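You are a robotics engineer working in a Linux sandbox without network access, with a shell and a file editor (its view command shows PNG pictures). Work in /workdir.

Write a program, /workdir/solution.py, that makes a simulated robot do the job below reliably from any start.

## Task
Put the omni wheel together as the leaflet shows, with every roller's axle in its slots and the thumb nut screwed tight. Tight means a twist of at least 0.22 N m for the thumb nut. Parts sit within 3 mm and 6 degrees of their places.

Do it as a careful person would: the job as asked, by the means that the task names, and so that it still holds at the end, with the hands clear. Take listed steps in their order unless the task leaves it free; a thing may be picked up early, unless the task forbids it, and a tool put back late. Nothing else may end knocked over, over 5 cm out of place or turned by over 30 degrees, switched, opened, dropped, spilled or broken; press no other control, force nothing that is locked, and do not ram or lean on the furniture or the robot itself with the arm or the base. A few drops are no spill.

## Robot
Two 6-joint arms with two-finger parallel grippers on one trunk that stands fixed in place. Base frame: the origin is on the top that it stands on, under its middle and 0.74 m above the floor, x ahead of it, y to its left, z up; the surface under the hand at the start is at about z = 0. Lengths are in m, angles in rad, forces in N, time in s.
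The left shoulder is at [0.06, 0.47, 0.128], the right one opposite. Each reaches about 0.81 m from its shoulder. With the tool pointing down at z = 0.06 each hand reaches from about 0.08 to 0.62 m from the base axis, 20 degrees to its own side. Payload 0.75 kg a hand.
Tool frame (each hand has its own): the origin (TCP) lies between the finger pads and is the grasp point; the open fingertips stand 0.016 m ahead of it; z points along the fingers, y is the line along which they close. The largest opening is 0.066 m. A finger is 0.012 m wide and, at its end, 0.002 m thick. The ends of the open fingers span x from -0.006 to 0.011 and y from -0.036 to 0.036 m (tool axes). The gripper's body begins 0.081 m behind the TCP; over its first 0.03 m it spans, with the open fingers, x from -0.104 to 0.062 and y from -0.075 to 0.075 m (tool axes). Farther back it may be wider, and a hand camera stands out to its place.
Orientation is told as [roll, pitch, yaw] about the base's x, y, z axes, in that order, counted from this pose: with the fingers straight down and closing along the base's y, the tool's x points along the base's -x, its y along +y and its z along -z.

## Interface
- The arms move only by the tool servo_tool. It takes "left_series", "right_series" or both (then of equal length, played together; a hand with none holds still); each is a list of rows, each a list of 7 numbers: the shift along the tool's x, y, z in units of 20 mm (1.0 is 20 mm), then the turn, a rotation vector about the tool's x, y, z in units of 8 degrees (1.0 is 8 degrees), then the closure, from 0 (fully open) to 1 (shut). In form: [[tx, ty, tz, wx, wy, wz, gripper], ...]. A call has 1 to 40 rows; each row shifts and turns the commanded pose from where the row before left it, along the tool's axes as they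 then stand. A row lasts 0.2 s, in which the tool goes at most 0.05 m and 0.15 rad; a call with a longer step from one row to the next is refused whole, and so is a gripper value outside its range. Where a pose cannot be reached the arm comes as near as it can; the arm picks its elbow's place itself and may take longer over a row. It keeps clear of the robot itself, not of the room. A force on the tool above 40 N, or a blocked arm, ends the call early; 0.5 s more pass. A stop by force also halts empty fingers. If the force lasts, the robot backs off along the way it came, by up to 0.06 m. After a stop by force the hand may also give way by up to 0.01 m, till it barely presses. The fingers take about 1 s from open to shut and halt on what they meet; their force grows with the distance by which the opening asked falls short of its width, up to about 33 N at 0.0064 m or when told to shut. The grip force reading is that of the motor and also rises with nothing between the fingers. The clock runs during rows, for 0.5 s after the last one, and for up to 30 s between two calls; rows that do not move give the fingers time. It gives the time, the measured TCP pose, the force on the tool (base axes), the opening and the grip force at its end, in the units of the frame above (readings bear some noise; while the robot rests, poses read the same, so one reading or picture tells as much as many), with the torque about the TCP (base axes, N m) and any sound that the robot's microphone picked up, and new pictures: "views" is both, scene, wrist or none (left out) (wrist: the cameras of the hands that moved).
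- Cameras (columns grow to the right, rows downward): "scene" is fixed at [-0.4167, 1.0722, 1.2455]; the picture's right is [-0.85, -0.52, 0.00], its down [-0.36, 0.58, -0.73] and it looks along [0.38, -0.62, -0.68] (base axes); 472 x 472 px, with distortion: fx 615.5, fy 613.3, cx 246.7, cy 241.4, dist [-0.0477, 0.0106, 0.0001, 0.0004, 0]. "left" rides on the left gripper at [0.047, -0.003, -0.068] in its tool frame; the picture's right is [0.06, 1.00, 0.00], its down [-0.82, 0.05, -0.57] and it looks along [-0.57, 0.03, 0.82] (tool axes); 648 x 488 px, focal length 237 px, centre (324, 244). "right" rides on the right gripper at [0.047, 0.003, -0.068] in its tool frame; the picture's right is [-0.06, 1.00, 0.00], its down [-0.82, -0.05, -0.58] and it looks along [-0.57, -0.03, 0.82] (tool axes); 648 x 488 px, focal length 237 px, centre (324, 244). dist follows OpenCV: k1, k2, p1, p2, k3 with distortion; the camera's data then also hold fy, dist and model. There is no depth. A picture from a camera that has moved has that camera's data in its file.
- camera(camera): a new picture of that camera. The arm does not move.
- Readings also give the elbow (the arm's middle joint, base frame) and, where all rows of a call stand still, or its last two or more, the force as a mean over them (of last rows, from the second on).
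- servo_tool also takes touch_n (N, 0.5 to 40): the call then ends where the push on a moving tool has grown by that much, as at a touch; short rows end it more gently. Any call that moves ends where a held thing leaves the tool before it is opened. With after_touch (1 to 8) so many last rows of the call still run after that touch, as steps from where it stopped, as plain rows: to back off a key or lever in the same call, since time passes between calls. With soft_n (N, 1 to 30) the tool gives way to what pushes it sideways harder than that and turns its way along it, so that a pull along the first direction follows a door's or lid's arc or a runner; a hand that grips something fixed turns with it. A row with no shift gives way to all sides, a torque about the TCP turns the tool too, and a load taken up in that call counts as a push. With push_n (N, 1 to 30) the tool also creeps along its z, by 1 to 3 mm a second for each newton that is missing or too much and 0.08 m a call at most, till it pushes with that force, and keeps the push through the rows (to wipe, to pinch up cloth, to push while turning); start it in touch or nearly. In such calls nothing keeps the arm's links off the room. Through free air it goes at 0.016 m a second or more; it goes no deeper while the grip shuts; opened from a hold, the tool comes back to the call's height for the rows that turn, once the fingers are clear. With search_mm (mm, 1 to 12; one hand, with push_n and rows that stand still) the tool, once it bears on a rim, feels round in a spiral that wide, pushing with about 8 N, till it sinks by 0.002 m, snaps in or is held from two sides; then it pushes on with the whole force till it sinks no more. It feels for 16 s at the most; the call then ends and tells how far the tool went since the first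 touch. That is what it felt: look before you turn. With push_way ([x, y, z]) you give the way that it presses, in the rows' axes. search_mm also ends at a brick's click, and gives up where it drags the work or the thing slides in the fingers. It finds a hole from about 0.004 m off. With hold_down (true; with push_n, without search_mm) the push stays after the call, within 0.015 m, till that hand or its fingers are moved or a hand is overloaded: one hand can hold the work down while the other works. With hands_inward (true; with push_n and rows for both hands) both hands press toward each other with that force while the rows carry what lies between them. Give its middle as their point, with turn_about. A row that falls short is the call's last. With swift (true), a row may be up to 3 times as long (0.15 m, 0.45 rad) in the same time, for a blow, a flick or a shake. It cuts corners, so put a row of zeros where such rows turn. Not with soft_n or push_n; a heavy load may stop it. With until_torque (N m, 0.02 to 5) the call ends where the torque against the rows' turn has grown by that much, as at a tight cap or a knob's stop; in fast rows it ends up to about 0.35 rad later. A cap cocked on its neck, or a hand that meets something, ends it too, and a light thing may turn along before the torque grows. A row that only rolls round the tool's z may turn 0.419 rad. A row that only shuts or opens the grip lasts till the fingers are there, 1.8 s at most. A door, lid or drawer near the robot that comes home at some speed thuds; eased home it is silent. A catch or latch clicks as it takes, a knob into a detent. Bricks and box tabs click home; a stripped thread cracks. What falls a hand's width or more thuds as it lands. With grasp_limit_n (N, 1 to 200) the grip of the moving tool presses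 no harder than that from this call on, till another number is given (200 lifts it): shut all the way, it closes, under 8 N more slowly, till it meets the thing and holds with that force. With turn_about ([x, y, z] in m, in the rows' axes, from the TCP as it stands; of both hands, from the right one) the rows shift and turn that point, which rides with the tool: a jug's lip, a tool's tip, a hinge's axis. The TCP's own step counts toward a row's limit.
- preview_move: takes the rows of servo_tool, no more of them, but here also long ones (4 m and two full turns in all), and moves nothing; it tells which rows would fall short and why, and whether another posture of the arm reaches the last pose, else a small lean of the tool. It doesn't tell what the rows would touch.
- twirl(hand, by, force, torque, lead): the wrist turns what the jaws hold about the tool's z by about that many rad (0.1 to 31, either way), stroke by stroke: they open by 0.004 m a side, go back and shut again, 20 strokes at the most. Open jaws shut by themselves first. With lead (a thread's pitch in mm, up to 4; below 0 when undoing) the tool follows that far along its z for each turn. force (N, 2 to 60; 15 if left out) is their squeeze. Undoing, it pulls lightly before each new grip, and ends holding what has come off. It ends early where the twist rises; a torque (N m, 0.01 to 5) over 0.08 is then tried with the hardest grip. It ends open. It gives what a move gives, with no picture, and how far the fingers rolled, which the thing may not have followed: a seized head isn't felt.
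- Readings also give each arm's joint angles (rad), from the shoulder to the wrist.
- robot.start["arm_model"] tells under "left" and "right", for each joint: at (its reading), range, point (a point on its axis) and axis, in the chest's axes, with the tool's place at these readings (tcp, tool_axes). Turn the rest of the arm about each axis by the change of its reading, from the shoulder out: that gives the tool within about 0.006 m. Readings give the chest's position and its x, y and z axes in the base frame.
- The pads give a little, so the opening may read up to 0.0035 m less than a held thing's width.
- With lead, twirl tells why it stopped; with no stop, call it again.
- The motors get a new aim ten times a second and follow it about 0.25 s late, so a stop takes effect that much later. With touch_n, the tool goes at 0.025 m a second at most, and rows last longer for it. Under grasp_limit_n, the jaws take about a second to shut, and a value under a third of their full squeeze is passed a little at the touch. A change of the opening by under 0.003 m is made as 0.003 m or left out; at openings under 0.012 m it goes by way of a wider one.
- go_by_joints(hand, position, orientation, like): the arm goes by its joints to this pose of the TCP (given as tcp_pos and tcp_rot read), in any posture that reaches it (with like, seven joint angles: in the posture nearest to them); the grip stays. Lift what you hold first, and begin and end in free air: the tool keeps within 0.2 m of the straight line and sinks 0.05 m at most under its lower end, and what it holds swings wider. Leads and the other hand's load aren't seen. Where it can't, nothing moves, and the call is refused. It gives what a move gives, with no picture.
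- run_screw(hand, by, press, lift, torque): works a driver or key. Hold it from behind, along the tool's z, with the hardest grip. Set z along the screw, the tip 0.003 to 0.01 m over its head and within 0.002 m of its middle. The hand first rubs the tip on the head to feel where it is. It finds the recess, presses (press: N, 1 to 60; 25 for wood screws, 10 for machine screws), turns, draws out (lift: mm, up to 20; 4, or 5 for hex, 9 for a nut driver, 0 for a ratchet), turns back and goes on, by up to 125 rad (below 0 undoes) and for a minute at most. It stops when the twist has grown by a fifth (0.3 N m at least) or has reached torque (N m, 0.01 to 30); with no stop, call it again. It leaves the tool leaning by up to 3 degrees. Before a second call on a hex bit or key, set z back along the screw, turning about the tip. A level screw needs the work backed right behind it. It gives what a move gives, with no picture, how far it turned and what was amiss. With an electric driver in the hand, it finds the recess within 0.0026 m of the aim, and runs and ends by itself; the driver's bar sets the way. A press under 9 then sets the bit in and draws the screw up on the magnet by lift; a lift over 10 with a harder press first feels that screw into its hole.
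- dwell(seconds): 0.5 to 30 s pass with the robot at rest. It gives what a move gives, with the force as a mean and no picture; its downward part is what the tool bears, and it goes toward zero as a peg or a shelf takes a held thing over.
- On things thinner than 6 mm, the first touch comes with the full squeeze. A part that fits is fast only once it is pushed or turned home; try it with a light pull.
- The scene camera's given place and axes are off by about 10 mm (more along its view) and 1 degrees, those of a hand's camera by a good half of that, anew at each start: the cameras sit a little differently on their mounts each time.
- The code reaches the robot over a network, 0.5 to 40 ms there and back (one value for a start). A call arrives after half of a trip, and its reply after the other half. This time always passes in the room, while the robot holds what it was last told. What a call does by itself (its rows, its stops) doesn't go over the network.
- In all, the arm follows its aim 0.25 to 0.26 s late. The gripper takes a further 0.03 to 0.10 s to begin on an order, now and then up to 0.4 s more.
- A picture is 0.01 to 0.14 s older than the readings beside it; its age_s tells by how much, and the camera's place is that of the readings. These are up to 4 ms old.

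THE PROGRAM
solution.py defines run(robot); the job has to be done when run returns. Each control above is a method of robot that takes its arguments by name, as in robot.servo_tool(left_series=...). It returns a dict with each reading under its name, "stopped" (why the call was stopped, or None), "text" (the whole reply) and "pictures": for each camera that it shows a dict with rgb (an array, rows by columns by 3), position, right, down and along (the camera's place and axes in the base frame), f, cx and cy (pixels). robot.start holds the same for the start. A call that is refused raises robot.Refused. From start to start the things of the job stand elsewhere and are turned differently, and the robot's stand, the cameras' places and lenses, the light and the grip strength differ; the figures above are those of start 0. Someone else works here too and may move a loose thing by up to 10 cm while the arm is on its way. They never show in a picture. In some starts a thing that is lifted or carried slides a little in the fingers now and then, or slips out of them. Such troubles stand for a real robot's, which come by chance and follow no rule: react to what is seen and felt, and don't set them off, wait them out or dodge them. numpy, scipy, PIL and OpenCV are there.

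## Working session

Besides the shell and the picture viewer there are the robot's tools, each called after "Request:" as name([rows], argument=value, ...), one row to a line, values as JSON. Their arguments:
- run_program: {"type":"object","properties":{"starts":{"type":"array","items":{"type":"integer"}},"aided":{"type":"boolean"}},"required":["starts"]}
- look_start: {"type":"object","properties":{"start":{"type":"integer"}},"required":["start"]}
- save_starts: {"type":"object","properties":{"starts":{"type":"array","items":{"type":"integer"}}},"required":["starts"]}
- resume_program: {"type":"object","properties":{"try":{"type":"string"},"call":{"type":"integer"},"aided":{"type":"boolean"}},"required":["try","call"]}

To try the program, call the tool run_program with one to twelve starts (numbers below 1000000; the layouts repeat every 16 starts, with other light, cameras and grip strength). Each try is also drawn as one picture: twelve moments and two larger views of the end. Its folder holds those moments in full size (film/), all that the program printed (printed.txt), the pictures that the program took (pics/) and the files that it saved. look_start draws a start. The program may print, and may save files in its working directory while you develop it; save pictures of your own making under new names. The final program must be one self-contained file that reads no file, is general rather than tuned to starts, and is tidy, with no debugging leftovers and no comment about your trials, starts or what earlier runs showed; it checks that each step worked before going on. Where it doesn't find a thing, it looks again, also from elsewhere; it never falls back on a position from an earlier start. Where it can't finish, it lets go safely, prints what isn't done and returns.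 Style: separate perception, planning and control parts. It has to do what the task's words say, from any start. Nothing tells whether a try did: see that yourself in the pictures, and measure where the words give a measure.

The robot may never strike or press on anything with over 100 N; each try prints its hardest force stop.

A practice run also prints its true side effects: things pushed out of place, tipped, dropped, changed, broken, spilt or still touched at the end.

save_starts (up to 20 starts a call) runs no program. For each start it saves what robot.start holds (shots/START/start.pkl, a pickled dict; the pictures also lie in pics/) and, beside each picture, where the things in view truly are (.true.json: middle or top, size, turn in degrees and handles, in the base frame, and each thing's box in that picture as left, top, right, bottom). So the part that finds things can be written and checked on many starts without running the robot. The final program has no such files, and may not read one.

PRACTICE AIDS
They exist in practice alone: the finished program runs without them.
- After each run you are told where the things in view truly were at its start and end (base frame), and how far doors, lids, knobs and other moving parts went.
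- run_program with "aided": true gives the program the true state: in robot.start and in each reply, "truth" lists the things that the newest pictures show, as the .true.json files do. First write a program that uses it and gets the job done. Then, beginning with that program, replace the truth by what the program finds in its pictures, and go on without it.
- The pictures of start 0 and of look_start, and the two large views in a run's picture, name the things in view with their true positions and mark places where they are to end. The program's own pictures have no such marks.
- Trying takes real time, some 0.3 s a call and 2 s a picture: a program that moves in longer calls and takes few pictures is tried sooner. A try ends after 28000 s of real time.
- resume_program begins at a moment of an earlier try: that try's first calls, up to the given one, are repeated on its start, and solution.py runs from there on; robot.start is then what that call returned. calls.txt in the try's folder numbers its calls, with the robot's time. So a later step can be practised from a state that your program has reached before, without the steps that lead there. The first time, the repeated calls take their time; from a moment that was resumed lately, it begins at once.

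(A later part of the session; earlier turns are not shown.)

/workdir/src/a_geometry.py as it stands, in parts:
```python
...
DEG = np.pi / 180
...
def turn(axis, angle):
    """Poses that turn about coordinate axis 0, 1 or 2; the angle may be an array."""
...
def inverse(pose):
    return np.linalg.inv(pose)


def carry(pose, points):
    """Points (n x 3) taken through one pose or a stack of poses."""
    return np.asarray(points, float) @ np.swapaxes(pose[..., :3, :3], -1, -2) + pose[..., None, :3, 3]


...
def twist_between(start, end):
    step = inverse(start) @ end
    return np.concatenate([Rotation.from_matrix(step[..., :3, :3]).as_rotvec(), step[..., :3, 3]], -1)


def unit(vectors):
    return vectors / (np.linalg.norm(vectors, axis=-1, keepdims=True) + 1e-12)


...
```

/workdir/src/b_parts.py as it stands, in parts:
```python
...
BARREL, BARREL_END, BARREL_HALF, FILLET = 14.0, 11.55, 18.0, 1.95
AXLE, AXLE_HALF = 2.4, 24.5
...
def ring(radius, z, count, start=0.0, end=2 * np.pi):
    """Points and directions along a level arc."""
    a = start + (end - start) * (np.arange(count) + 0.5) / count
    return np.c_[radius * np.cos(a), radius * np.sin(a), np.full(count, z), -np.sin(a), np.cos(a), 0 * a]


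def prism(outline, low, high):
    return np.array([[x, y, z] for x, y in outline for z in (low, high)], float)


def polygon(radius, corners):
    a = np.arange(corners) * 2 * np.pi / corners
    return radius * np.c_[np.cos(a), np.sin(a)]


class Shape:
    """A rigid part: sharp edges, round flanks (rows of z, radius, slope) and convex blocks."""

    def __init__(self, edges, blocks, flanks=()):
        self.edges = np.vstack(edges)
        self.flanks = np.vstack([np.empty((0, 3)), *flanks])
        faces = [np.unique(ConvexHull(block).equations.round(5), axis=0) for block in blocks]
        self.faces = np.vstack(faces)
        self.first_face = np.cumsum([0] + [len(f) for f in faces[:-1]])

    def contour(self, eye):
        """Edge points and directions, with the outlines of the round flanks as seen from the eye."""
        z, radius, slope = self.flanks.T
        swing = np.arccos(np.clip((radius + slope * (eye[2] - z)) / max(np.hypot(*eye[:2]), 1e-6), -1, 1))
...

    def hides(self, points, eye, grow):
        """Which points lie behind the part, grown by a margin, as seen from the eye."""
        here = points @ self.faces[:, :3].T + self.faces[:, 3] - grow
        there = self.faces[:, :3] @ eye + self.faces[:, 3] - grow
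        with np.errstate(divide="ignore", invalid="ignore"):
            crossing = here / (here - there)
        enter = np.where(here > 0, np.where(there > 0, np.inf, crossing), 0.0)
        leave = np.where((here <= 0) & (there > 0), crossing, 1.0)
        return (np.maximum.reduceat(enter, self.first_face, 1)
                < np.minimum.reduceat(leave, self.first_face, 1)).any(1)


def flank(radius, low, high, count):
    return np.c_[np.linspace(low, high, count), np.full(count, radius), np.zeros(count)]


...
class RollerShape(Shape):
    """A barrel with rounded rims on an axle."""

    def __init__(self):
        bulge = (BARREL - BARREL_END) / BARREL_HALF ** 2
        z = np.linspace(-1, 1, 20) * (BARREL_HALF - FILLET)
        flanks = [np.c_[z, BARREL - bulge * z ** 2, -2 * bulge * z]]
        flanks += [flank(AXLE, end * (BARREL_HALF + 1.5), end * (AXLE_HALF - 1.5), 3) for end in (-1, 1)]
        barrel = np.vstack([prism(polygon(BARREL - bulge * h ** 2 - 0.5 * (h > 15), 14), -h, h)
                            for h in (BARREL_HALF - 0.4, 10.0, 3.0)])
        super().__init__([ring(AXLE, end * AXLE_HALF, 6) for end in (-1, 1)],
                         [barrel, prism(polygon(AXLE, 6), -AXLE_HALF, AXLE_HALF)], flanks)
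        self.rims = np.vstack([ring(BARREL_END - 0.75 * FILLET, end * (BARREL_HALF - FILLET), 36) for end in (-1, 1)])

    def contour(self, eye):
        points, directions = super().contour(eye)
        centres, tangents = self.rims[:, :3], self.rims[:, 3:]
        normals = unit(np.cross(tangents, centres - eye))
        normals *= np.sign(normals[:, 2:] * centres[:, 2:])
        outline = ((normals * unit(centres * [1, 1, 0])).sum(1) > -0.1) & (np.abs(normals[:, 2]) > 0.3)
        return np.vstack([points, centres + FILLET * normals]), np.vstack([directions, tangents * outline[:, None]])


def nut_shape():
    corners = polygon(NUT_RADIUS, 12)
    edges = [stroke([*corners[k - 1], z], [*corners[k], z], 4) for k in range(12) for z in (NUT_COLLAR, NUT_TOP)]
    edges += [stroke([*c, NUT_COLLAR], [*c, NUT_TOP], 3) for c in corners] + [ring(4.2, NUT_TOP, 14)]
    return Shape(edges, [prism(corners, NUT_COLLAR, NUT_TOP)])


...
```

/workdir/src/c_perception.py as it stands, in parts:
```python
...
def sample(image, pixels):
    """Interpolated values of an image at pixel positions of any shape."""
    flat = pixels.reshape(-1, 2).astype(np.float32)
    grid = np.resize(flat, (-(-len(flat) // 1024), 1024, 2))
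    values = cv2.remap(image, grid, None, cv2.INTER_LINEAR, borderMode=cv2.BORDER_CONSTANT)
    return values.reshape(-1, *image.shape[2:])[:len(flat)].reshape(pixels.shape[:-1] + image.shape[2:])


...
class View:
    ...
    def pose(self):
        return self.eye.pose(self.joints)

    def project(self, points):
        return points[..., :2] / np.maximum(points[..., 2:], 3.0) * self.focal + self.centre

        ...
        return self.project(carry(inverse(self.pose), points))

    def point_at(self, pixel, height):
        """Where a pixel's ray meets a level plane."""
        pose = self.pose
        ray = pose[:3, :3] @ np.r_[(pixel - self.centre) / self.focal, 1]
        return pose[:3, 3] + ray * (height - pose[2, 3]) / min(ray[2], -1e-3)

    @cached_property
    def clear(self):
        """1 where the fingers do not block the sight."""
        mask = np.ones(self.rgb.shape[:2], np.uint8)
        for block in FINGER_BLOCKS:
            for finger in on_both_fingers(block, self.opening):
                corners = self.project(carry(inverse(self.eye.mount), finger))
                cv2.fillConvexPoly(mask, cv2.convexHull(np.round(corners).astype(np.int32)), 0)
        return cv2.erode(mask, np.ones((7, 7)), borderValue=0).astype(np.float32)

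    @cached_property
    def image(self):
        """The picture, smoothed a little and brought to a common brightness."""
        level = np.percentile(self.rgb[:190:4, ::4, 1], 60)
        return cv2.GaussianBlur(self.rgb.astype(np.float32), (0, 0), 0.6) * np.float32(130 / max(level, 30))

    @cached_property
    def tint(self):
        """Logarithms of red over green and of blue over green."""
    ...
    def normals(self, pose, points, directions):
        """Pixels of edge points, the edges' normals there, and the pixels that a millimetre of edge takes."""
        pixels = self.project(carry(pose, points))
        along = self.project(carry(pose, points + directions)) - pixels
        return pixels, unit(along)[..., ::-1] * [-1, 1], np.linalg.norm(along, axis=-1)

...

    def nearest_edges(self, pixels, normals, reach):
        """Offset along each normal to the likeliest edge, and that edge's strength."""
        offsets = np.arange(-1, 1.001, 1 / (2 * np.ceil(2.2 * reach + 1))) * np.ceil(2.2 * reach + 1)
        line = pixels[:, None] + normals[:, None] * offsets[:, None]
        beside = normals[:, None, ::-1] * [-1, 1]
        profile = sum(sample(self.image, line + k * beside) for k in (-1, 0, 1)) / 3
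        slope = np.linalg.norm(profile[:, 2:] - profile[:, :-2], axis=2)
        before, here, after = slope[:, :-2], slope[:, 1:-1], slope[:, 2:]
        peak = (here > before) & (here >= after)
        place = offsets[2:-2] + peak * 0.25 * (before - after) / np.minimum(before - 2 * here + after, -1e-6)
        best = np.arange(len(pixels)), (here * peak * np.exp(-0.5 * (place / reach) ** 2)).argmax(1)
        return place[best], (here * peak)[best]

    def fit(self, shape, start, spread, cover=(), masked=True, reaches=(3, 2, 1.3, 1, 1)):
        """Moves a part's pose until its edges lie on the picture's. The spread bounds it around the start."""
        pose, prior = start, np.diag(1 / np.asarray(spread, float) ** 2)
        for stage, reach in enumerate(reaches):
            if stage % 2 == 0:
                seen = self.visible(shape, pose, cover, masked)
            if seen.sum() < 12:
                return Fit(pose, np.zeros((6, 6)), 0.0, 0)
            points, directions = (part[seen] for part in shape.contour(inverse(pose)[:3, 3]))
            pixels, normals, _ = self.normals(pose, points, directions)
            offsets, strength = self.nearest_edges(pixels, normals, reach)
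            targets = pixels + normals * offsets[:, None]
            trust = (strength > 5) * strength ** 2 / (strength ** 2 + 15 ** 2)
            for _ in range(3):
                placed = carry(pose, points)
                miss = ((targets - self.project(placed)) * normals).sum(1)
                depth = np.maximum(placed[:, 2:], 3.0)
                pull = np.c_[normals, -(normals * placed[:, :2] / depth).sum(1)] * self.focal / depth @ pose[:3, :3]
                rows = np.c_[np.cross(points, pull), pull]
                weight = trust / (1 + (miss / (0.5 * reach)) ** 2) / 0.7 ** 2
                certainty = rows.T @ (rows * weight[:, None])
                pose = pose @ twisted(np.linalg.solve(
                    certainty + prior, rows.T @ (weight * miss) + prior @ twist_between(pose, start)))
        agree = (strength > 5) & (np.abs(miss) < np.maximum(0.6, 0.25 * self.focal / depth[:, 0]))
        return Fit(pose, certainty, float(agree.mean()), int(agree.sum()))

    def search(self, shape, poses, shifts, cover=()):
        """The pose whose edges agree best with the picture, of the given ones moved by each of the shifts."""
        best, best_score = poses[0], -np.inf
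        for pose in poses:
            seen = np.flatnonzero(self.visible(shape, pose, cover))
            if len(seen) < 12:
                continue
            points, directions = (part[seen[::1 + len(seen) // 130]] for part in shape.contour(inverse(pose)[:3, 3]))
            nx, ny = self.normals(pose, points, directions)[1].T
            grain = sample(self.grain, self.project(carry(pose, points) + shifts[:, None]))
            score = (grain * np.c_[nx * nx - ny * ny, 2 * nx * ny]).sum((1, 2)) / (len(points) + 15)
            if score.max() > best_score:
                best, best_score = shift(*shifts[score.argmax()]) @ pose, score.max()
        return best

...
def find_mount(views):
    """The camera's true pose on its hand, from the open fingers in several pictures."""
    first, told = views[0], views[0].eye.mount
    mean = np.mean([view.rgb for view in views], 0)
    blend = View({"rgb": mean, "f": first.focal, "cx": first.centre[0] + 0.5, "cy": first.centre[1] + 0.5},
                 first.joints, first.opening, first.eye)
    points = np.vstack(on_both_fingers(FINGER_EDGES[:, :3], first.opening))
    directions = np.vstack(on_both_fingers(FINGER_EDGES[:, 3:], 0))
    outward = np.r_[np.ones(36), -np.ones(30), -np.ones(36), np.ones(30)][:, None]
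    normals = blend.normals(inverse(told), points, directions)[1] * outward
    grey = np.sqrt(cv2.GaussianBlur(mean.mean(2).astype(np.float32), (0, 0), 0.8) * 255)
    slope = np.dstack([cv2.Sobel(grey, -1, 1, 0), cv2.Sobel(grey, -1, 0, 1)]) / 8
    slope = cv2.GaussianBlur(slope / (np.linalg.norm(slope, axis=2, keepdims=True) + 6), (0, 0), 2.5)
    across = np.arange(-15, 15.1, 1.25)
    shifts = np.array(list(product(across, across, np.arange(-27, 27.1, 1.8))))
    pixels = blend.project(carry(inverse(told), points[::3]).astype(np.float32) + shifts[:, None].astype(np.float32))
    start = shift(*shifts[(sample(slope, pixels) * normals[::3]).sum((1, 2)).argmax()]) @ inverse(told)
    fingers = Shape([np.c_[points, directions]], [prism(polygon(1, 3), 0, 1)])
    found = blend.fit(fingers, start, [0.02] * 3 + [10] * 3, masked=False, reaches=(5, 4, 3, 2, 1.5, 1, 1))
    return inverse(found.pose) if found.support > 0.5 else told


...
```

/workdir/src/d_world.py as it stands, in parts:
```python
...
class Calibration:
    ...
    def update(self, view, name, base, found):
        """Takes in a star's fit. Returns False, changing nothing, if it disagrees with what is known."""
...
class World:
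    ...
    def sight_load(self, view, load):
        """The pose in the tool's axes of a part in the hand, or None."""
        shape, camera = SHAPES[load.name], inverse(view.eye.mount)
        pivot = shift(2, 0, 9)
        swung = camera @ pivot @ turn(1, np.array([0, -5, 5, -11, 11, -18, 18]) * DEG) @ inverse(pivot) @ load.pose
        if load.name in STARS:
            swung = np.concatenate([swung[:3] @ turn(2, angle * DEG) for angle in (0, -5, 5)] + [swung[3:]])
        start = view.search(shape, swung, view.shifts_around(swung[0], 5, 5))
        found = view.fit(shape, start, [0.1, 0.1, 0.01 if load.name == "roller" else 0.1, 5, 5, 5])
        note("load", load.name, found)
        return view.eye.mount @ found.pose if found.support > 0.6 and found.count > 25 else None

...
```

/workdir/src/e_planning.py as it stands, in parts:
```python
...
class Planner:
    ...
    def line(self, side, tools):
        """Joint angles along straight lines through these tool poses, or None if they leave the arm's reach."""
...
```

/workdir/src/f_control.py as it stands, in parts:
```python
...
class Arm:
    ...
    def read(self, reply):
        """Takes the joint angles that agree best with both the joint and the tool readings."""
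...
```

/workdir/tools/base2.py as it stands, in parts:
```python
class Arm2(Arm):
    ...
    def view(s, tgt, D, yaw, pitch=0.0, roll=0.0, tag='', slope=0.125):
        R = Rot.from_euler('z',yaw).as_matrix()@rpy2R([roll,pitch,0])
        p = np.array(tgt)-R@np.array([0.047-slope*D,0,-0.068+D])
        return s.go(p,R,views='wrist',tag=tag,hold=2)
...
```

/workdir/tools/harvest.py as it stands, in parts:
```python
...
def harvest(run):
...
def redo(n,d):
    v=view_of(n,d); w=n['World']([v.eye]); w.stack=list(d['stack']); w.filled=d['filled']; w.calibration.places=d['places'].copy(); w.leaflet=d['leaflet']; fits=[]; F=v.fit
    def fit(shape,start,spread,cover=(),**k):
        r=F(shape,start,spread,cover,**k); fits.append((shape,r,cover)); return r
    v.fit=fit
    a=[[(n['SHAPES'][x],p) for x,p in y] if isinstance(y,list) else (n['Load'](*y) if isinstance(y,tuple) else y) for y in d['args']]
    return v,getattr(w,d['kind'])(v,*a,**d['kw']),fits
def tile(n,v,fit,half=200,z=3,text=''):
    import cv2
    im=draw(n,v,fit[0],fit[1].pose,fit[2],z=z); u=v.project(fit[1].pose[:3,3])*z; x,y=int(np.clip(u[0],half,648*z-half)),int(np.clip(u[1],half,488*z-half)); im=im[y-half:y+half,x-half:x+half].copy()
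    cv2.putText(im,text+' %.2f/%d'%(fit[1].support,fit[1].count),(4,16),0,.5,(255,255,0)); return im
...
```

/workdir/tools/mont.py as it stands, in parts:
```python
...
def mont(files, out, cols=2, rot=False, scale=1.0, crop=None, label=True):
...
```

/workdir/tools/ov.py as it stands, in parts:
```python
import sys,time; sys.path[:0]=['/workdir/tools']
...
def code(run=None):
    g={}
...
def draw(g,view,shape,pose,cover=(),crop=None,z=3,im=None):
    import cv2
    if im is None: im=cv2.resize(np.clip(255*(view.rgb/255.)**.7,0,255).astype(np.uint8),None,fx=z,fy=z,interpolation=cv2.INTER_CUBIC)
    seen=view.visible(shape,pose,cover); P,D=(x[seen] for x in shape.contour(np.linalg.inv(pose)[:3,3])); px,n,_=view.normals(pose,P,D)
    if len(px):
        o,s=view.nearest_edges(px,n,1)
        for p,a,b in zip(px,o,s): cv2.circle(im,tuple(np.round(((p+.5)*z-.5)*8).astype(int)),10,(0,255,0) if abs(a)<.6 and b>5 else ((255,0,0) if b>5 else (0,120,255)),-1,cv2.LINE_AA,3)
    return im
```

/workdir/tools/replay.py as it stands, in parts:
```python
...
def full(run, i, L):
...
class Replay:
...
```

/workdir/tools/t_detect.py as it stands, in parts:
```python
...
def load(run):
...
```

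View /workdir/runs/020_start3/film.png

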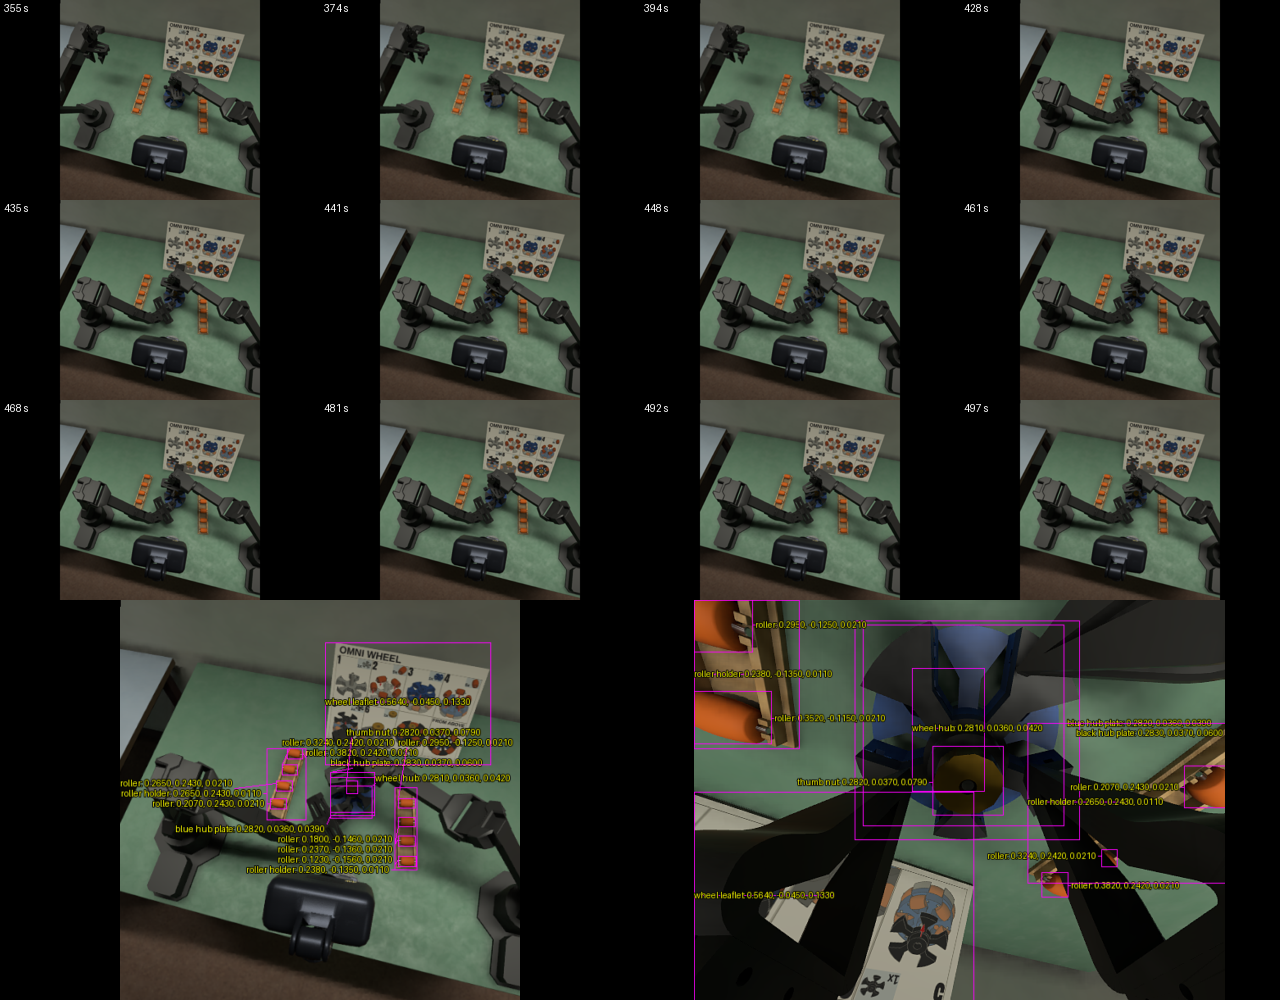

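```bash
cd /workdir; cp -r src /tmp/src_old; python3 - <<'E'
p='src/c_perception.py'; s=open(p).read()
s=s.replace('''    @cached_property
    def grain(self):''','''    @cached_property
    def orangeness(self):
        red, blue = np.moveaxis(self.tint - self.eye.table_tint, -1, 0)
        return (np.clip((red - 0.55) / 0.35, 0, 1) * np.clip((-blue - 0.1) / 0.3, 0, 1)).astype(np.float32)

    def orange_step(self, pixels, normals):
        """How much more orange the picture is just inside an outline than just outside."""
        return sample(self.orangeness, pixels - 2 * normals) - sample(self.orangeness, pixels + 2 * normals)

    @cached_property
    def grain(self):''')
s=s.replace('''        """Pixels of edge points, the edges' normals there, and the pixels that a millimetre of edge takes."""''','''        """Pixels of edge points, the edges' outward normals, and the pixels that a millimetre of edge takes."""''')
s=s.replace('''        return pixels, unit(along)[..., ::-1] * [-1, 1], np.linalg.norm(along, axis=-1)''','''        normals = unit(along)[..., ::-1] * [-1, 1]
        inward = ((pixels - self.project(pose[:3, 3])) * normals).sum(1) < 0
        return pixels, np.where(inward[:, None], -normals, normals), np.linalg.norm(along, axis=-1)''')
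s=s.replace("def nearest_edges(self, pixels, normals, reach):","def nearest_edges(self, pixels, normals, reach, orange=False):")
s=s.replace('''        best = np.arange(len(pixels)), (here''','''        if orange:
            here = np.minimum(here, 40) * np.clip(2 * self.orange_step(line[:, 2:-2], normals[:, None]) - 0.4, 0, 1)
        best = np.arange(len(pixels)), (here''')
s=s.replace("self.nearest_edges(pixels, normals, reach)","self.nearest_edges(pixels, normals, reach, shape.orange)")
s=s.replace('''            nx, ny = self.normals(pose, points, directions)[1].T
            grain = sample(self.grain, self.project(carry(pose, points) + shifts[:, None]))
            score = (grain * np.c_[nx * nx - ny * ny, 2 * nx * ny]).sum((1, 2)) / (len(points) + 15)
''','''            normals, pixels = self.normals(pose, points, directions)[1], self.project(carry(pose, points) + shifts[:, None])
            if shape.orange:
                score = self.orange_step(pixels, normals).sum(1) / (len(points) + 15)
            else:
                nx, ny = normals.T
                score = (sample(self.grain, pixels) * np.c_[nx * nx - ny * ny, 2 * nx * ny]).sum((1, 2)) / (len(points) + 15)
''')
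s=s.replace('''    outward = np.r_[np.ones(36), -np.ones(30), -np.ones(36), np.ones(30)][:, None]
    normals = blend.normals(inverse(told), points, directions)[1] * outward
''','''    along = blend.project(carry(inverse(told), points + directions)) - blend.project(carry(inverse(told), points))
    normals = unit(along)[:, ::-1] * [-1, 1] * np.r_[np.ones(36), -np.ones(30), -np.ones(36), np.ones(30)][:, None]
''')
open(p,'w').write(s)
p='src/b_parts.py'; s=open(p).read()
s=s.replace('''convex blocks."""

    def __init__''','''convex blocks."""

    orange = False

    def __init__''')
s=s.replace('''    """A barrel with rounded rims on an axle."""
''','''    """An orange barrel with rounded rims on an axle; only the barrel's outline is looked for."""

    orange = True
''')
s=s.replace('''        flanks += [flank(AXLE, end * (BARREL_HALF + 1.5), end * (AXLE_HALF - 1.5), 3) for end in (-1, 1)]
''','')
s=s.replace('''        super().__init__([ring(AXLE, end * AXLE_HALF, 6) for end in (-1, 1)],
                         [barrel, prism(polygon(AXLE, 6), -AXLE_HALF, AXLE_HALF)], flanks)''','''        super().__init__([np.empty((0, 6))], [barrel, prism(polygon(AXLE, 6), -AXLE_HALF, AXLE_HALF)], flanks)''')
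open(p,'w').write(s)
E
sed -i 's/view.nearest_edges(px,n,1)/view.nearest_edges(px,n,1,shape.orange)/' tools/ov.py
cd tools; cat > t_roller.py <<'E'
from harvest import *
n=code(); n['note']=lambda *a:0; globals().update({k:n[k] for k in 'inverse twist_between site_of seat unit turn shift DEG'.split()})
np.set_printoptions(precision=1,suppress=True,linewidth=200); G={}; bad=[]
for run in sys.argv[1:] or ('014_start3','015_start0','015_start15'):
    for d in harvest('/workdir/runs/'+run):
        if d['kind']=='sight_load' and d['args'][0][0]=='roller': kind='load'
        elif d['kind']=='sight_roller': kind='survey' if len(d['kw'].get('swings',()))>5 else ('seated' if d['kw'].get('stray')==8 else 'pick')
        else: continue
        v,r,f=redo(n,d); row=[]
        for x in (d['result'],r):
            if x is None: row+=[np.nan]*5
            elif kind=='load': row+=[x[1,3],x[1,2]/DEG,*(x[:3,3]-d['args'][0][1][:3,3])[[0,2]],np.cross(d['args'][0][1][:3,2],x[:3,2])[1]/DEG]
            else:
                s=d['args'][0]; x=x if x[:3,0]@s[:3,0]>0 else x@turn(2,np.pi); t=twist_between(s,x); row+=[*t[3:],t[1]/DEG,t[2]/DEG]
        G.setdefault(kind,[]).append(row+[f[-1][1].support,f[-1][1].count])
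        if kind!='survey' and (f[-1][1].support<.8 or r is None): bad.append(tile(n,v,f[-1],200,3 if kind=='load' else 4,'%s %d %s'%(run[4:],d['call'],kind)))
for k,a in G.items():
    a=np.array(a); print(k,len(a),'none old/new',np.isnan(a[:,0]).sum(),np.isnan(a[:,5]).sum(),'support',np.percentile(a[:,10],[0,10,50]).round(2).tolist(),'count',np.percentile(a[:,11],[0,10,50]))
    for name,f in (('mean',np.nanmean),('sd',np.nanstd),('max',lambda x,ax:np.nanmax(np.abs(x),ax))): print('  ',name,f(a[:,:5],0),f(a[:,5:10],0))
print(len(bad)); bad and mont(bad[:12],'/workdir/view/a.png',4)
E
python3 t_roller.py
```

```text
survey 49 none old/new 3 3 support [0.25, 0.74, 0.85] count [18.  55.6 62. ]
   mean [ -0.7  -0.7   3.2  -0.  -13.5] [ -0.7  -0.5   1.6  -0.4 -21.6]
   sd [ 2.   1.5  4.3  3.5 84.5] [ 1.9  1.3  4.   3.4 83.2]
   max [ 7.2  4.3 15.2  9.9 89.9] [ 7.1  3.1 14.4 10.2 89.9]
pick 14 none old/new 2 0 support [0.67, 0.77, 0.87] count [56.  56.6 64. ]
   mean [ 0.9  0.1 -1.   0.3  0.3] [ 0.7  0.1 -0.9  0.1  0.2]
   sd [1.  1.2 0.5 1.4 1.3] [1.1 1.1 0.4 1.4 1.4]
   max [2.9 2.3 1.8 2.9 3.4] [3.  2.2 1.5 2.9 3. ]
load 49 none old/new 3 8 support [0.27, 0.58, 0.73] count [12. 27. 35.]
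   mean [ 0.  -0.1  0.1 -0.1 -0.2] [-0.   0.1 -0.1 -0.1  0.6]
   sd [0.1 0.5 0.4 0.4 1.6] [0.1 0.5 0.4 0.4 2. ]
   max [0.5 1.3 1.2 1.5 5.1] [0.2 1.2 1.7 1.3 5.4]
seated 12 none old/new 0 0 support [0.82, 0.84, 0.91] count [47.  48.2 54. ]
   mean [ 0.1  0.4 -0.8 -1.  -0.5] [-0.1  0.3 -0.7 -0.4  0. ]
   sd [0.9 0.6 1.  2.8 1.9] [0.5 0.3 0.5 1.1 0.5]
   max [2.8 2.3 3.6 9.3 6.6] [0.9 0.7 1.5 2.4 1.2]
32
```

View /workdir/view/a.png

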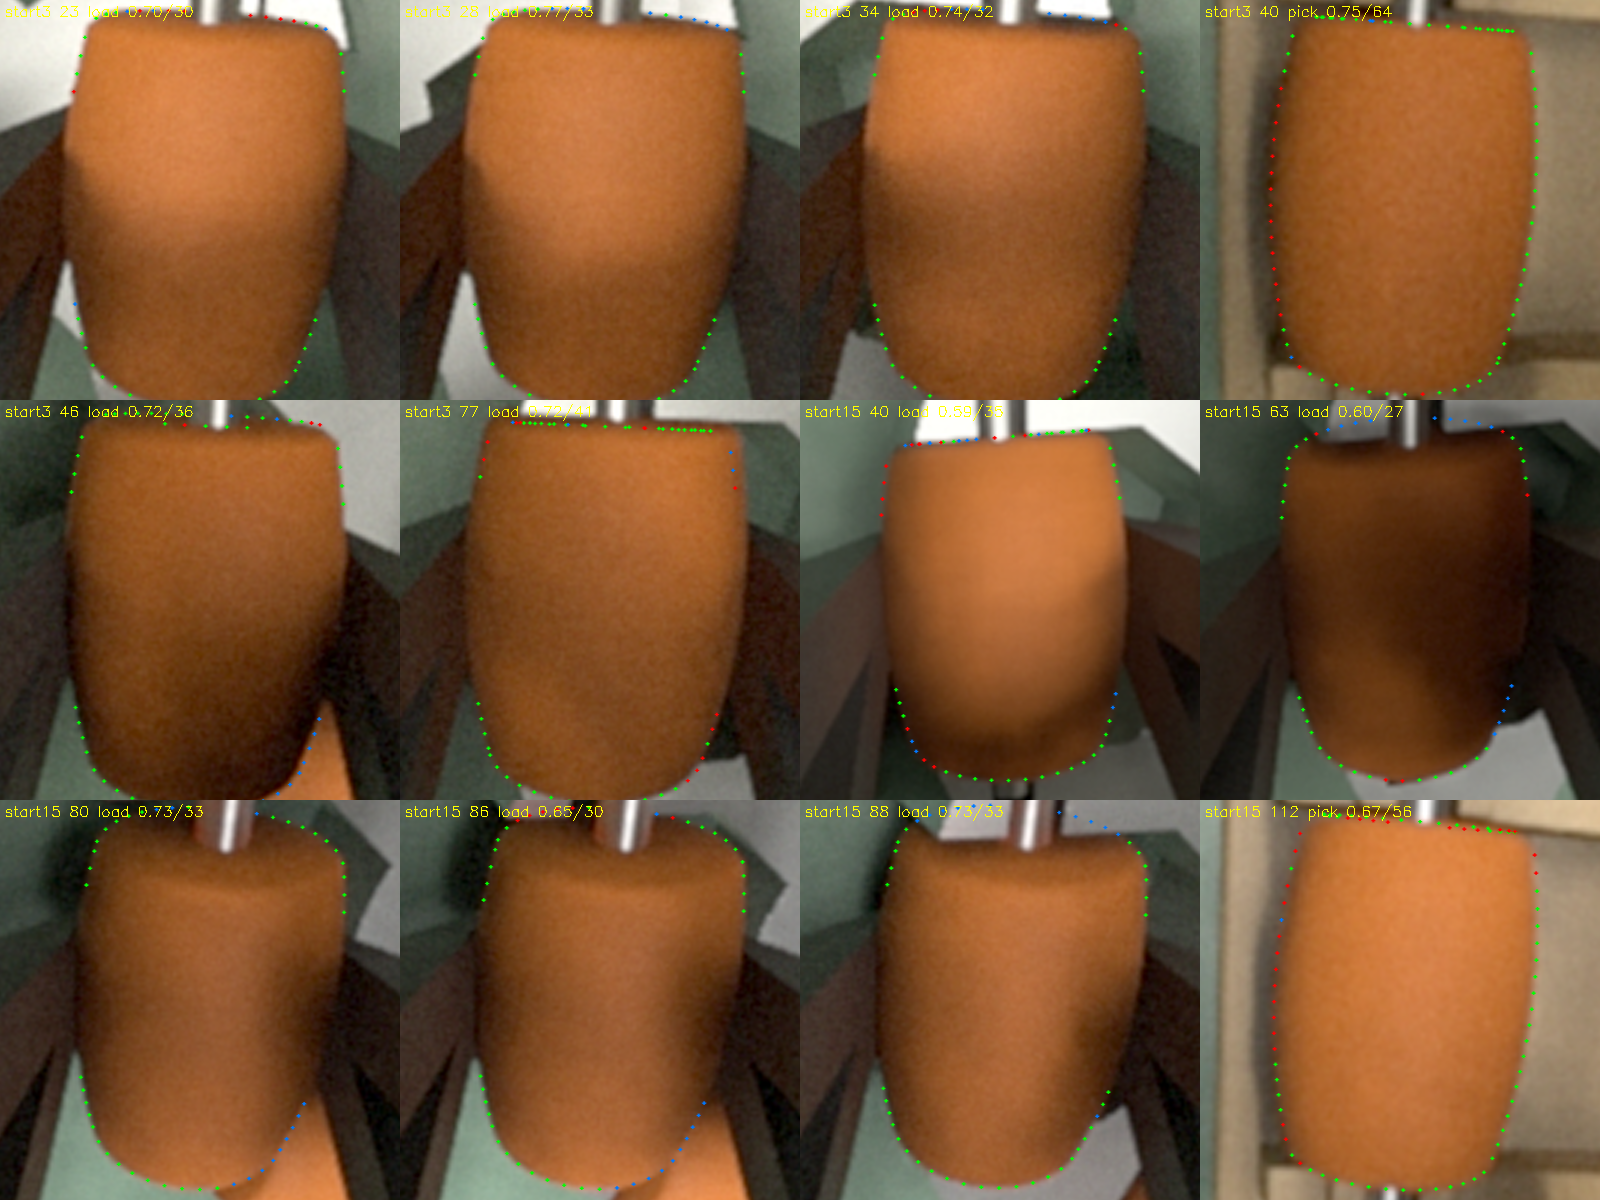

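```bash
cd /workdir; python3 - <<'E'
p='src/c_perception.py'; s=open(p).read()
s=s.replace("def nearest_edges(self, pixels, normals, reach, orange=False):","def nearest_edges(self, pixels, normals, reach, orange):")
s=s.replace('''        """Offset along each normal to the likeliest edge, and that edge's strength."""''','''        """Offset along each normal to the likeliest edge, and its strength; some must be outlines of orange."""''')
s=s.replace('''        if orange:
            here = np.minimum(here, 40) * np.clip(2 * self.orange_step(line[:, 2:-2], normals[:, None]) - 0.4, 0, 1)
''','''        if orange.any():
            outline = np.clip(2 * self.orange_step(line[:, 2:-2], normals[:, None]) - 0.4, 0, 1)
            here = np.where(orange[:, None], np.minimum(here, 40) * outline, here)
''')
s=s.replace("reach, shape.orange)","reach, shape.orange(points))")
s=s.replace('''            if shape.orange:
                score = self.orange_step(pixels, normals).sum(1) / (len(points) + 15)''','''            if (orange := shape.orange(points)).any():
                score = self.orange_step(pixels, normals) @ orange / (len(points) + 15)''')
s=s.replace("np.maximum(0.6, 0.25 * self.focal / depth[:, 0])","np.maximum(0.6, 0.35 * self.focal / depth[:, 0])")
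open(p,'w').write(s)
p='src/b_parts.py'; s=open(p).read()
s=s.replace('''    orange = False

''','').replace('''    orange = True

''','').replace("; only the barrel's outline is looked for","")
s=s.replace('''    def hides(self''','''    def orange(self, points):
        """Which contour points belong to an orange outline."""
        return np.zeros(len(points), bool)

    def hides(self''')
s=s.replace('''        barrel = np.vstack([prism''','''        flanks += [flank(AXLE, end * (BARREL_HALF + 1.5), end * (AXLE_HALF - 1.5), 3) for end in (-1, 1)]
        barrel = np.vstack([prism''')
s=s.replace('''        super().__init__([np.empty((0, 6))], [barrel''','''        super().__init__([ring(AXLE, end * AXLE_HALF, 6) for end in (-1, 1)],
                         [barrel''')
s=s.replace('''

def nut_shape''','''
    def orange(self, points):
        return np.hypot(points[:, 0], points[:, 1]) > 2 * AXLE


def nut_shape''')
open(p,'w').write(s)
E
sed -i 's/1,shape.orange)/1,shape.orange(P))/' tools/ov.py
cd tools; cat > o.py <<'E'
from harvest import *
n=code(); n['note']=lambda *a:0; np.set_printoptions(precision=1,suppress=True,linewidth=200); R=n['SHAPES']['roller']; full=R.edges,R.flanks; rows=[]
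for run in ('014_start3','015_start0','015_start15'):
    L=pickle.load(open('/workdir/runs/'+run+'/log.pkl','rb')); S=harvest('/workdir/runs/'+run)
    for d,e in zip(S,S[1:]):
        if d['kind']=='sight_load' and d['args'][0][0]=='roller':
            hover=e['kind']=='sight_star' and e['call']==d['call']
            out=[]
            for k in (0,1):
                R.edges,R.flanks=full if k==0 else (np.empty((0,6)),full[1][:20])
                v,r,f=redo(n,d); p=v.pose@f[-1][1].pose; T=min((t for t in L[d['call']][2]['truth'] if t['name']=='roller'),key=lambda t:np.linalg.norm(1000*np.array(t['centre'])-p[:3,3]))
                out+=[abs(np.degrees(np.arcsin(p[2,2]))),*(p[:3,3]-1000*np.array(T['centre'])),f[-1][1].support*100,f[-1][1].count]
            if hover: print(run,d['call'],T['tilt'],np.array(out))
print(T)
E
python3 o.py; python3 t_roller.py
```

```text
014_start3 23 99 [ 8.7  3.6 -0.7 -1.9 76.8 43.   8.5  3.7 -0.8 -2.  69.8 30. ]
014_start3 62 98 [ 6.8  3.   0.1 -1.8 94.8 55.   6.4  3.   0.  -1.8 91.1 41. ]
015_start15 27 100 [ 7.7  0.1 -1.   1.  88.  66.   7.8  0.  -1.1  1.1 90.2 55. ]
015_start15 51 98 [ 5.6 -0.6 -1.2 -0.3 87.7 50.   6.8 -0.6 -1.2 -0.4 93.3 42. ]
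015_start15 75 84 [ 8.  -0.7 -3.7 -2.  79.3 46.   7.2 -0.8 -3.7 -1.8 84.8 39. ]
015_start15 121 83 [ 6.3 -0.4 -3.1 -0.7 84.  63.   6.2 -0.4 -3.1 -0.7 79.7 47. ]
015_start15 146 98 [ 9.8 -0.9 -2.1 -0.3 85.2 46.   9.2 -0.8 -2.2 -0.5 81.4 35. ]
015_start15 213 82 [ 5.  -0.9 -2.1  0.  75.9 44.   6.6 -0.8 -2.1 -0.1 68.9 31. ]
015_start15 243 100 [ 9.8 -0.8 -2.1 -0.9 79.3 46.  10.9 -0.8 -2.  -0.8 76.6 36. ]
015_start15 274 100 [ 5.6 -1.5 -1.3 -0.8 71.2 42.   8.9 -1.6 -1.3 -0.9 66.7 32. ]
015_start15 293 82 [11.2 -1.4 -1.6 -0.9 77.6 45.  10.2 -1.4 -1.6 -0.9 71.7 33. ]
015_start15 336 98 [ 8.7 -1.5 -1.9 -0.8 91.9 68.   8.7 -1.5 -1.9 -0.9 91.4 53. ]
{'name': 'roller', 'centre': [0.391, -0.028, 0.046], 'size': [0.028, 0.028, 0.049], 'yaw': -178.0, 'tilt': 89, 'foot_top_z': [0.027, 0.064]}
survey 49 none old/new 3 3 support [0.18, 0.7, 0.78] count [17. 64. 73.]
   mean [ -0.7  -0.7   3.2  -0.  -13.5] [ -0.3  -0.3   0.9   0.1 -17.7]
   sd [ 2.   1.5  4.3  3.5 84.5] [ 1.5  1.1  3.5  3.4 84.1]
   max [ 7.2  4.3 15.2  9.9 89.9] [ 6.7  2.8 14.   9.6 89.8]
pick 14 none old/new 2 0 support [0.75, 0.77, 0.84] count [62.  68.6 75. ]
   mean [ 0.9  0.1 -1.   0.3  0.3] [ 0.7  0.1 -0.9  0.4  0.1]
   sd [1.  1.2 0.5 1.4 1.3] [1.1 1.1 0.4 1.1 1.5]
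   max [2.9 2.3 1.8 2.9 3.4] [3.  2.2 1.6 3.4 3.5]
load 49 none old/new 3 7 support [0.31, 0.59, 0.78] count [17.  36.6 46. ]
   mean [ 0.  -0.1  0.1 -0.1 -0.2] [ 0.   0.1 -0.1 -0.1  0.8]
   sd [0.1 0.5 0.4 0.4 1.6] [0.1 0.5 0.4 0.5 1.7]
   max [0.5 1.3 1.2 1.5 5.1] [0.2 1.3 1.5 2.2 5.6]
seated 12 none old/new 0 0 support [0.82, 0.88, 0.93] count [49.  50.2 55. ]
   mean [ 0.1  0.4 -0.8 -1.  -0.5] [-0.1  0.3 -0.7 -0.4  0. ]
   sd [0.9 0.6 1.  2.8 1.9] [0.5 0.3 0.5 1.1 0.5]
   max [2.8 2.3 3.6 9.3 6.6] [0.9 0.7 1.5 2.4 1.2]
31
```

```bash
cd /workdir; python3 - <<'E'
p='src/c_perception.py'; s=open(p).read()
s=s.replace("likeliest edge, and its strength; some must be outlines of orange.","likeliest edge, or outline of something orange, and its strength.")
s=s.replace('''        if orange.any():
            outline = np.clip(2 * self.orange_step(line[:, 2:-2], normals[:, None]) - 0.4, 0, 1)
            here = np.where(orange[:, None], np.minimum(here, 40) * outline, here)
''','''        if orange:
            here = np.minimum(here, 40) * np.clip(2 * self.orange_step(line[:, 2:-2], normals[:, None]) - 0.4, 0, 1)
''')
s=s.replace("reach, shape.orange(points))","reach, shape.orange)")
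s=s.replace('''            if (orange := shape.orange(points)).any():
                score = self.orange_step(pixels, normals) @ orange / (len(points) + 15)''','''            if shape.orange:
                score = self.orange_step(pixels, normals).sum(1) / (len(points) + 15)''')
s=s.replace("np.maximum(0.6, 0.35 * self.focal / depth[:, 0])","np.maximum(0.6, (0.45 if shape.orange else 0.25) * self.focal / depth[:, 0])")
open(p,'w').write(s)
p='src/b_parts.py'; s=open(p).read()
s=s.replace('''    def orange(self, points):
        """Which contour points belong to an orange outline."""
        return np.zeros(len(points), bool)

''','').replace('''
    def orange(self, points):
        return np.hypot(points[:, 0], points[:, 1]) > 2 * AXLE
''','')
s=s.replace('''convex blocks."""

''','''convex blocks."""

    orange = False

''').replace('''on an axle."""

''','''on an axle; only the barrel's outline is looked for."""

    orange = True

''')
s=s.replace('''        flanks += [flank(AXLE, end * (BARREL_HALF + 1.5), end * (AXLE_HALF - 1.5), 3) for end in (-1, 1)]
''','')
s=s.replace('''        super().__init__([ring(AXLE, end * AXLE_HALF, 6) for end in (-1, 1)],
                         [barrel''','''        super().__init__([np.empty((0, 6))], [barrel''')
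s=s.replace("z = np.linspace(-1, 1, 20) *","z = np.linspace(-1, 1, 28) *")
open(p,'w').write(s)
p='src/d_world.py'; s=open(p).read()
s=s.replace('''        return view.eye.mount @ found.pose if found.support > 0.6 and found.count > 25 else None''','''        return view.eye.mount @ found.pose if found.support > 0.55 and found.count > 22 else None''')
open(p,'w').write(s)
E
sed -i 's/1,shape.orange(P))/1,shape.orange)/' tools/ov.py; cd tools; python3 t_roller.py; sed -n '/^class RollerShape/,/^def nut/p' ../src/b_parts.py; cat ../runs/015_start12/notes.txt | grep -v "^.* roller" | tail -22
```

```text
survey 49 none old/new 3 2 support [0.3, 0.75, 0.86] count [26.  70.6 77. ]
   mean [ -0.7  -0.7   3.2  -0.  -13.5] [ -0.5  -0.4   1.   -0.3 -19.6]
   sd [ 2.   1.5  4.3  3.5 84.5] [ 2.2  1.3  4.6  3.5 83.4]
   max [ 7.2  4.3 15.2  9.9 89.9] [ 7.5  3.6 15.3 10.2 89.9]
pick 14 none old/new 2 0 support [0.82, 0.85, 0.93] count [74.  75.9 84.5]
   mean [ 0.9  0.1 -1.   0.3  0.3] [ 0.7  0.1 -0.9 -0.   0.2]
   sd [1.  1.2 0.5 1.4 1.3] [1.1 1.1 0.4 1.4 1.4]
   max [2.9 2.3 1.8 2.9 3.4] [3.  2.2 1.5 3.  3. ]
load 49 none old/new 3 1 support [0.49, 0.61, 0.77] count [25.  31.8 41. ]
   mean [ 0.  -0.1  0.1 -0.1 -0.2] [ 0.   0.1 -0.1 -0.1  0.7]
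   sd [0.1 0.5 0.4 0.4 1.6] [0.1 0.5 0.4 0.4 2.5]
   max [0.5 1.3 1.2 1.5 5.1] [ 0.3  1.9  1.6  1.3 11.2]
seated 12 none old/new 0 0 support [0.87, 0.92, 0.96] count [67.  69.1 72. ]
   mean [ 0.1  0.4 -0.8 -1.  -0.5] [-0.1  0.3 -0.7 -0.5 -0. ]
   sd [0.9 0.6 1.  2.8 1.9] [0.5 0.3 0.5 1.4 0.5]
   max [2.8 2.3 3.6 9.3 6.6] [0.9 0.7 1.5 2.9 1.2]
27
class RollerShape(Shape):
    """An orange barrel with rounded rims on an axle; only the barrel's outline is looked for."""

    orange = True

    def __init__(self):
        bulge = (BARREL - BARREL_END) / BARREL_HALF ** 2
        z = np.linspace(-1, 1, 28) * (BARREL_HALF - FILLET)
        flanks = [np.c_[z, BARREL - bulge * z ** 2, -2 * bulge * z]]
        barrel = np.vstack([prism(polygon(BARREL - bulge * h ** 2 - 0.5 * (h > 15), 14), -h, h)
                            for h in (BARREL_HALF - 0.4, 10.0, 3.0)])
        super().__init__([np.empty((0, 6))], [barrel, prism(polygon(AXLE, 6), -AXLE_HALF, AXLE_HALF)], flanks)
        self.rims = np.vstack([ring(BARREL_END - 0.75 * FILLET, end * (BARREL_HALF - FILLET), 36) for end in (-1, 1)])

    def contour(self, eye):
        points, directions = super().contour(eye)
        centres, tangents = self.rims[:, :3], self.rims[:, 3:]
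        normals = unit(np.cross(tangents, centres - eye))
        normals *= np.sign(normals[:, 2:] * centres[:, 2:])
        outline = ((normals * unit(centres * [1, 1, 0])).sum(1) > -0.1) & (np.abs(normals[:, 2]) > 0.3)
        return np.vstack([points, centres + FILLET * normals]), np.vstack([directions, tangents * outline[:, None]])


def nut_shape():
16 28s star black 0.82/165
16 28s star black 0.69/272
16 28s star black 0.83/178
16 28s nut  0.29/32
16 28s nut  0.42/47
16 28s nut  0.29/31
16 28s nut  0.35/28
16 28s nut  0.36/39
16 28s nut  0.44/47
16 28s nut  0.34/36
16 28s nut  0.43/47
16 28s nut  0.32/34
16 28s nut  0.23/25
16 28s nut  0.16/12
16 28s nut  0.22/20
16 28s nut  0.33/27
16 28s nut  0.18/19
16 28s nut  0.37/28
16 28s nut  0.29/31
16 28s nut  0.32/34
16 28s nut  0.25/23
16 28s END real 40
```

```bash
cd /workdir/tools; cat t_detect.py | head -30; cat > o.py <<'E'
from ov import *
import cv2
ims=[]
for run in ['015_start12','015_start0','015_start3','015_start15','010_start1','010_start10','010_start13','010_start4']:
    run='/workdir/runs/'+run; L=pickle.load(open(run+'/log.pkl','rb')); T=[t for l in L for t in l[2].get('truth',[]) if t['name']=='thumb nut'][0]; c=np.array(T['centre']); row=[]
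    for i,l in enumerate(L[1:22],1):
        for s,p in full(run,i,L)['pictures'].items():
            if s=='scene': continue
            d=c-p['position']; q=np.array([d@p['right'],d@p['down'],d@p['along']]); u=q[:2]/q[2]*p['f']+[p['cx'],p['cy']]
            if q[2]>0 and 10<u[0]<638 and 10<u[1]<478: row.append(cv2.resize(cv2.getRectSubPix(p['rgb'],(70,70),tuple(u)),(210,210),interpolation=cv2.INTER_CUBIC))
    ims+=(row+[np.zeros((210,210,3),np.uint8)]*6)[:6]
mont([(255*(i/255.)**.7).astype(np.uint8) for i in ims],'/workdir/view/a.png',6)
E
python3 o.py
```

```text
import sys,time,types; sys.path[:0]=['/workdir/tools']
for f in 'a_geometry b_parts c_perception d_world f_control'.split(): exec(compile(open(f'/workdir/src/{f}.py').read(),f,'exec'))
from replay import *; from mont import mont
np.set_printoptions(precision=2,suppress=True,linewidth=200)
def load(run):
    R=Replay(run); arms={s:Arm(R,s) for s in SIDES}; eyes={s:Eye(arms[s],R.start['pictures'][s]) for s in SIDES}; V={s:[] for s in SIDES}; truth={}
    for i,l in enumerate(R.L):
        for t in l[2].get('truth',[]): truth[(t['name'],tuple(t['centre']))]=t
        if i and l[2]['pictures']:
            r=full(run,i,R.L)
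            for s,p in r['pictures'].items(): arms[s].read(r); V[s].append(View(p,arms[s].joints,arms[s].opening,eyes[s]))
    return eyes,V,list(truth.values())
if __name__=='__main__':
  out=[]
  for run in sorted(glob.glob('/workdir/runs/009*')+glob.glob('/workdir/runs/010*')):
    eyes,V,truth=load(run); t=time.time(); print(run[-8:],end=' ')
    for s in SIDES:
        m=find_mount(V[s]); print(twist_between(eyes[s].mount,m)[3:].round(1),end=' '); eyes[s].mount=m; eyes[s].table_tint=find_table_tint(V[s]); print(eyes[s].table_tint,end=' ')
    t1=time.time(); A=V['left']+V['right']; lf=find_leaflet(A); print('t %.1f %.1f'%(t1-t,time.time()-t1),'leaflet',lf[:2,3].round(0),round(heading(lf[:,0])/DEG,1),[(round(t['centre'][0]*1000-96.5),t['centre'][1]*1000,t['yaw']+90) for t in truth if 'leaf' in t['name']])
    for v in (A[1],A[4]):
        c=np.dstack([v.coloured('orange'),v.coloured('table')*.5,v.coloured('blue')])*255+ (1-v.clear[...,None])*80+v.rgb*.3; out.append(np.clip(c,0,255).astype(np.uint8)[:400])
  mont(out[:12],'/workdir/view/a.png',3,scale=.6)
```

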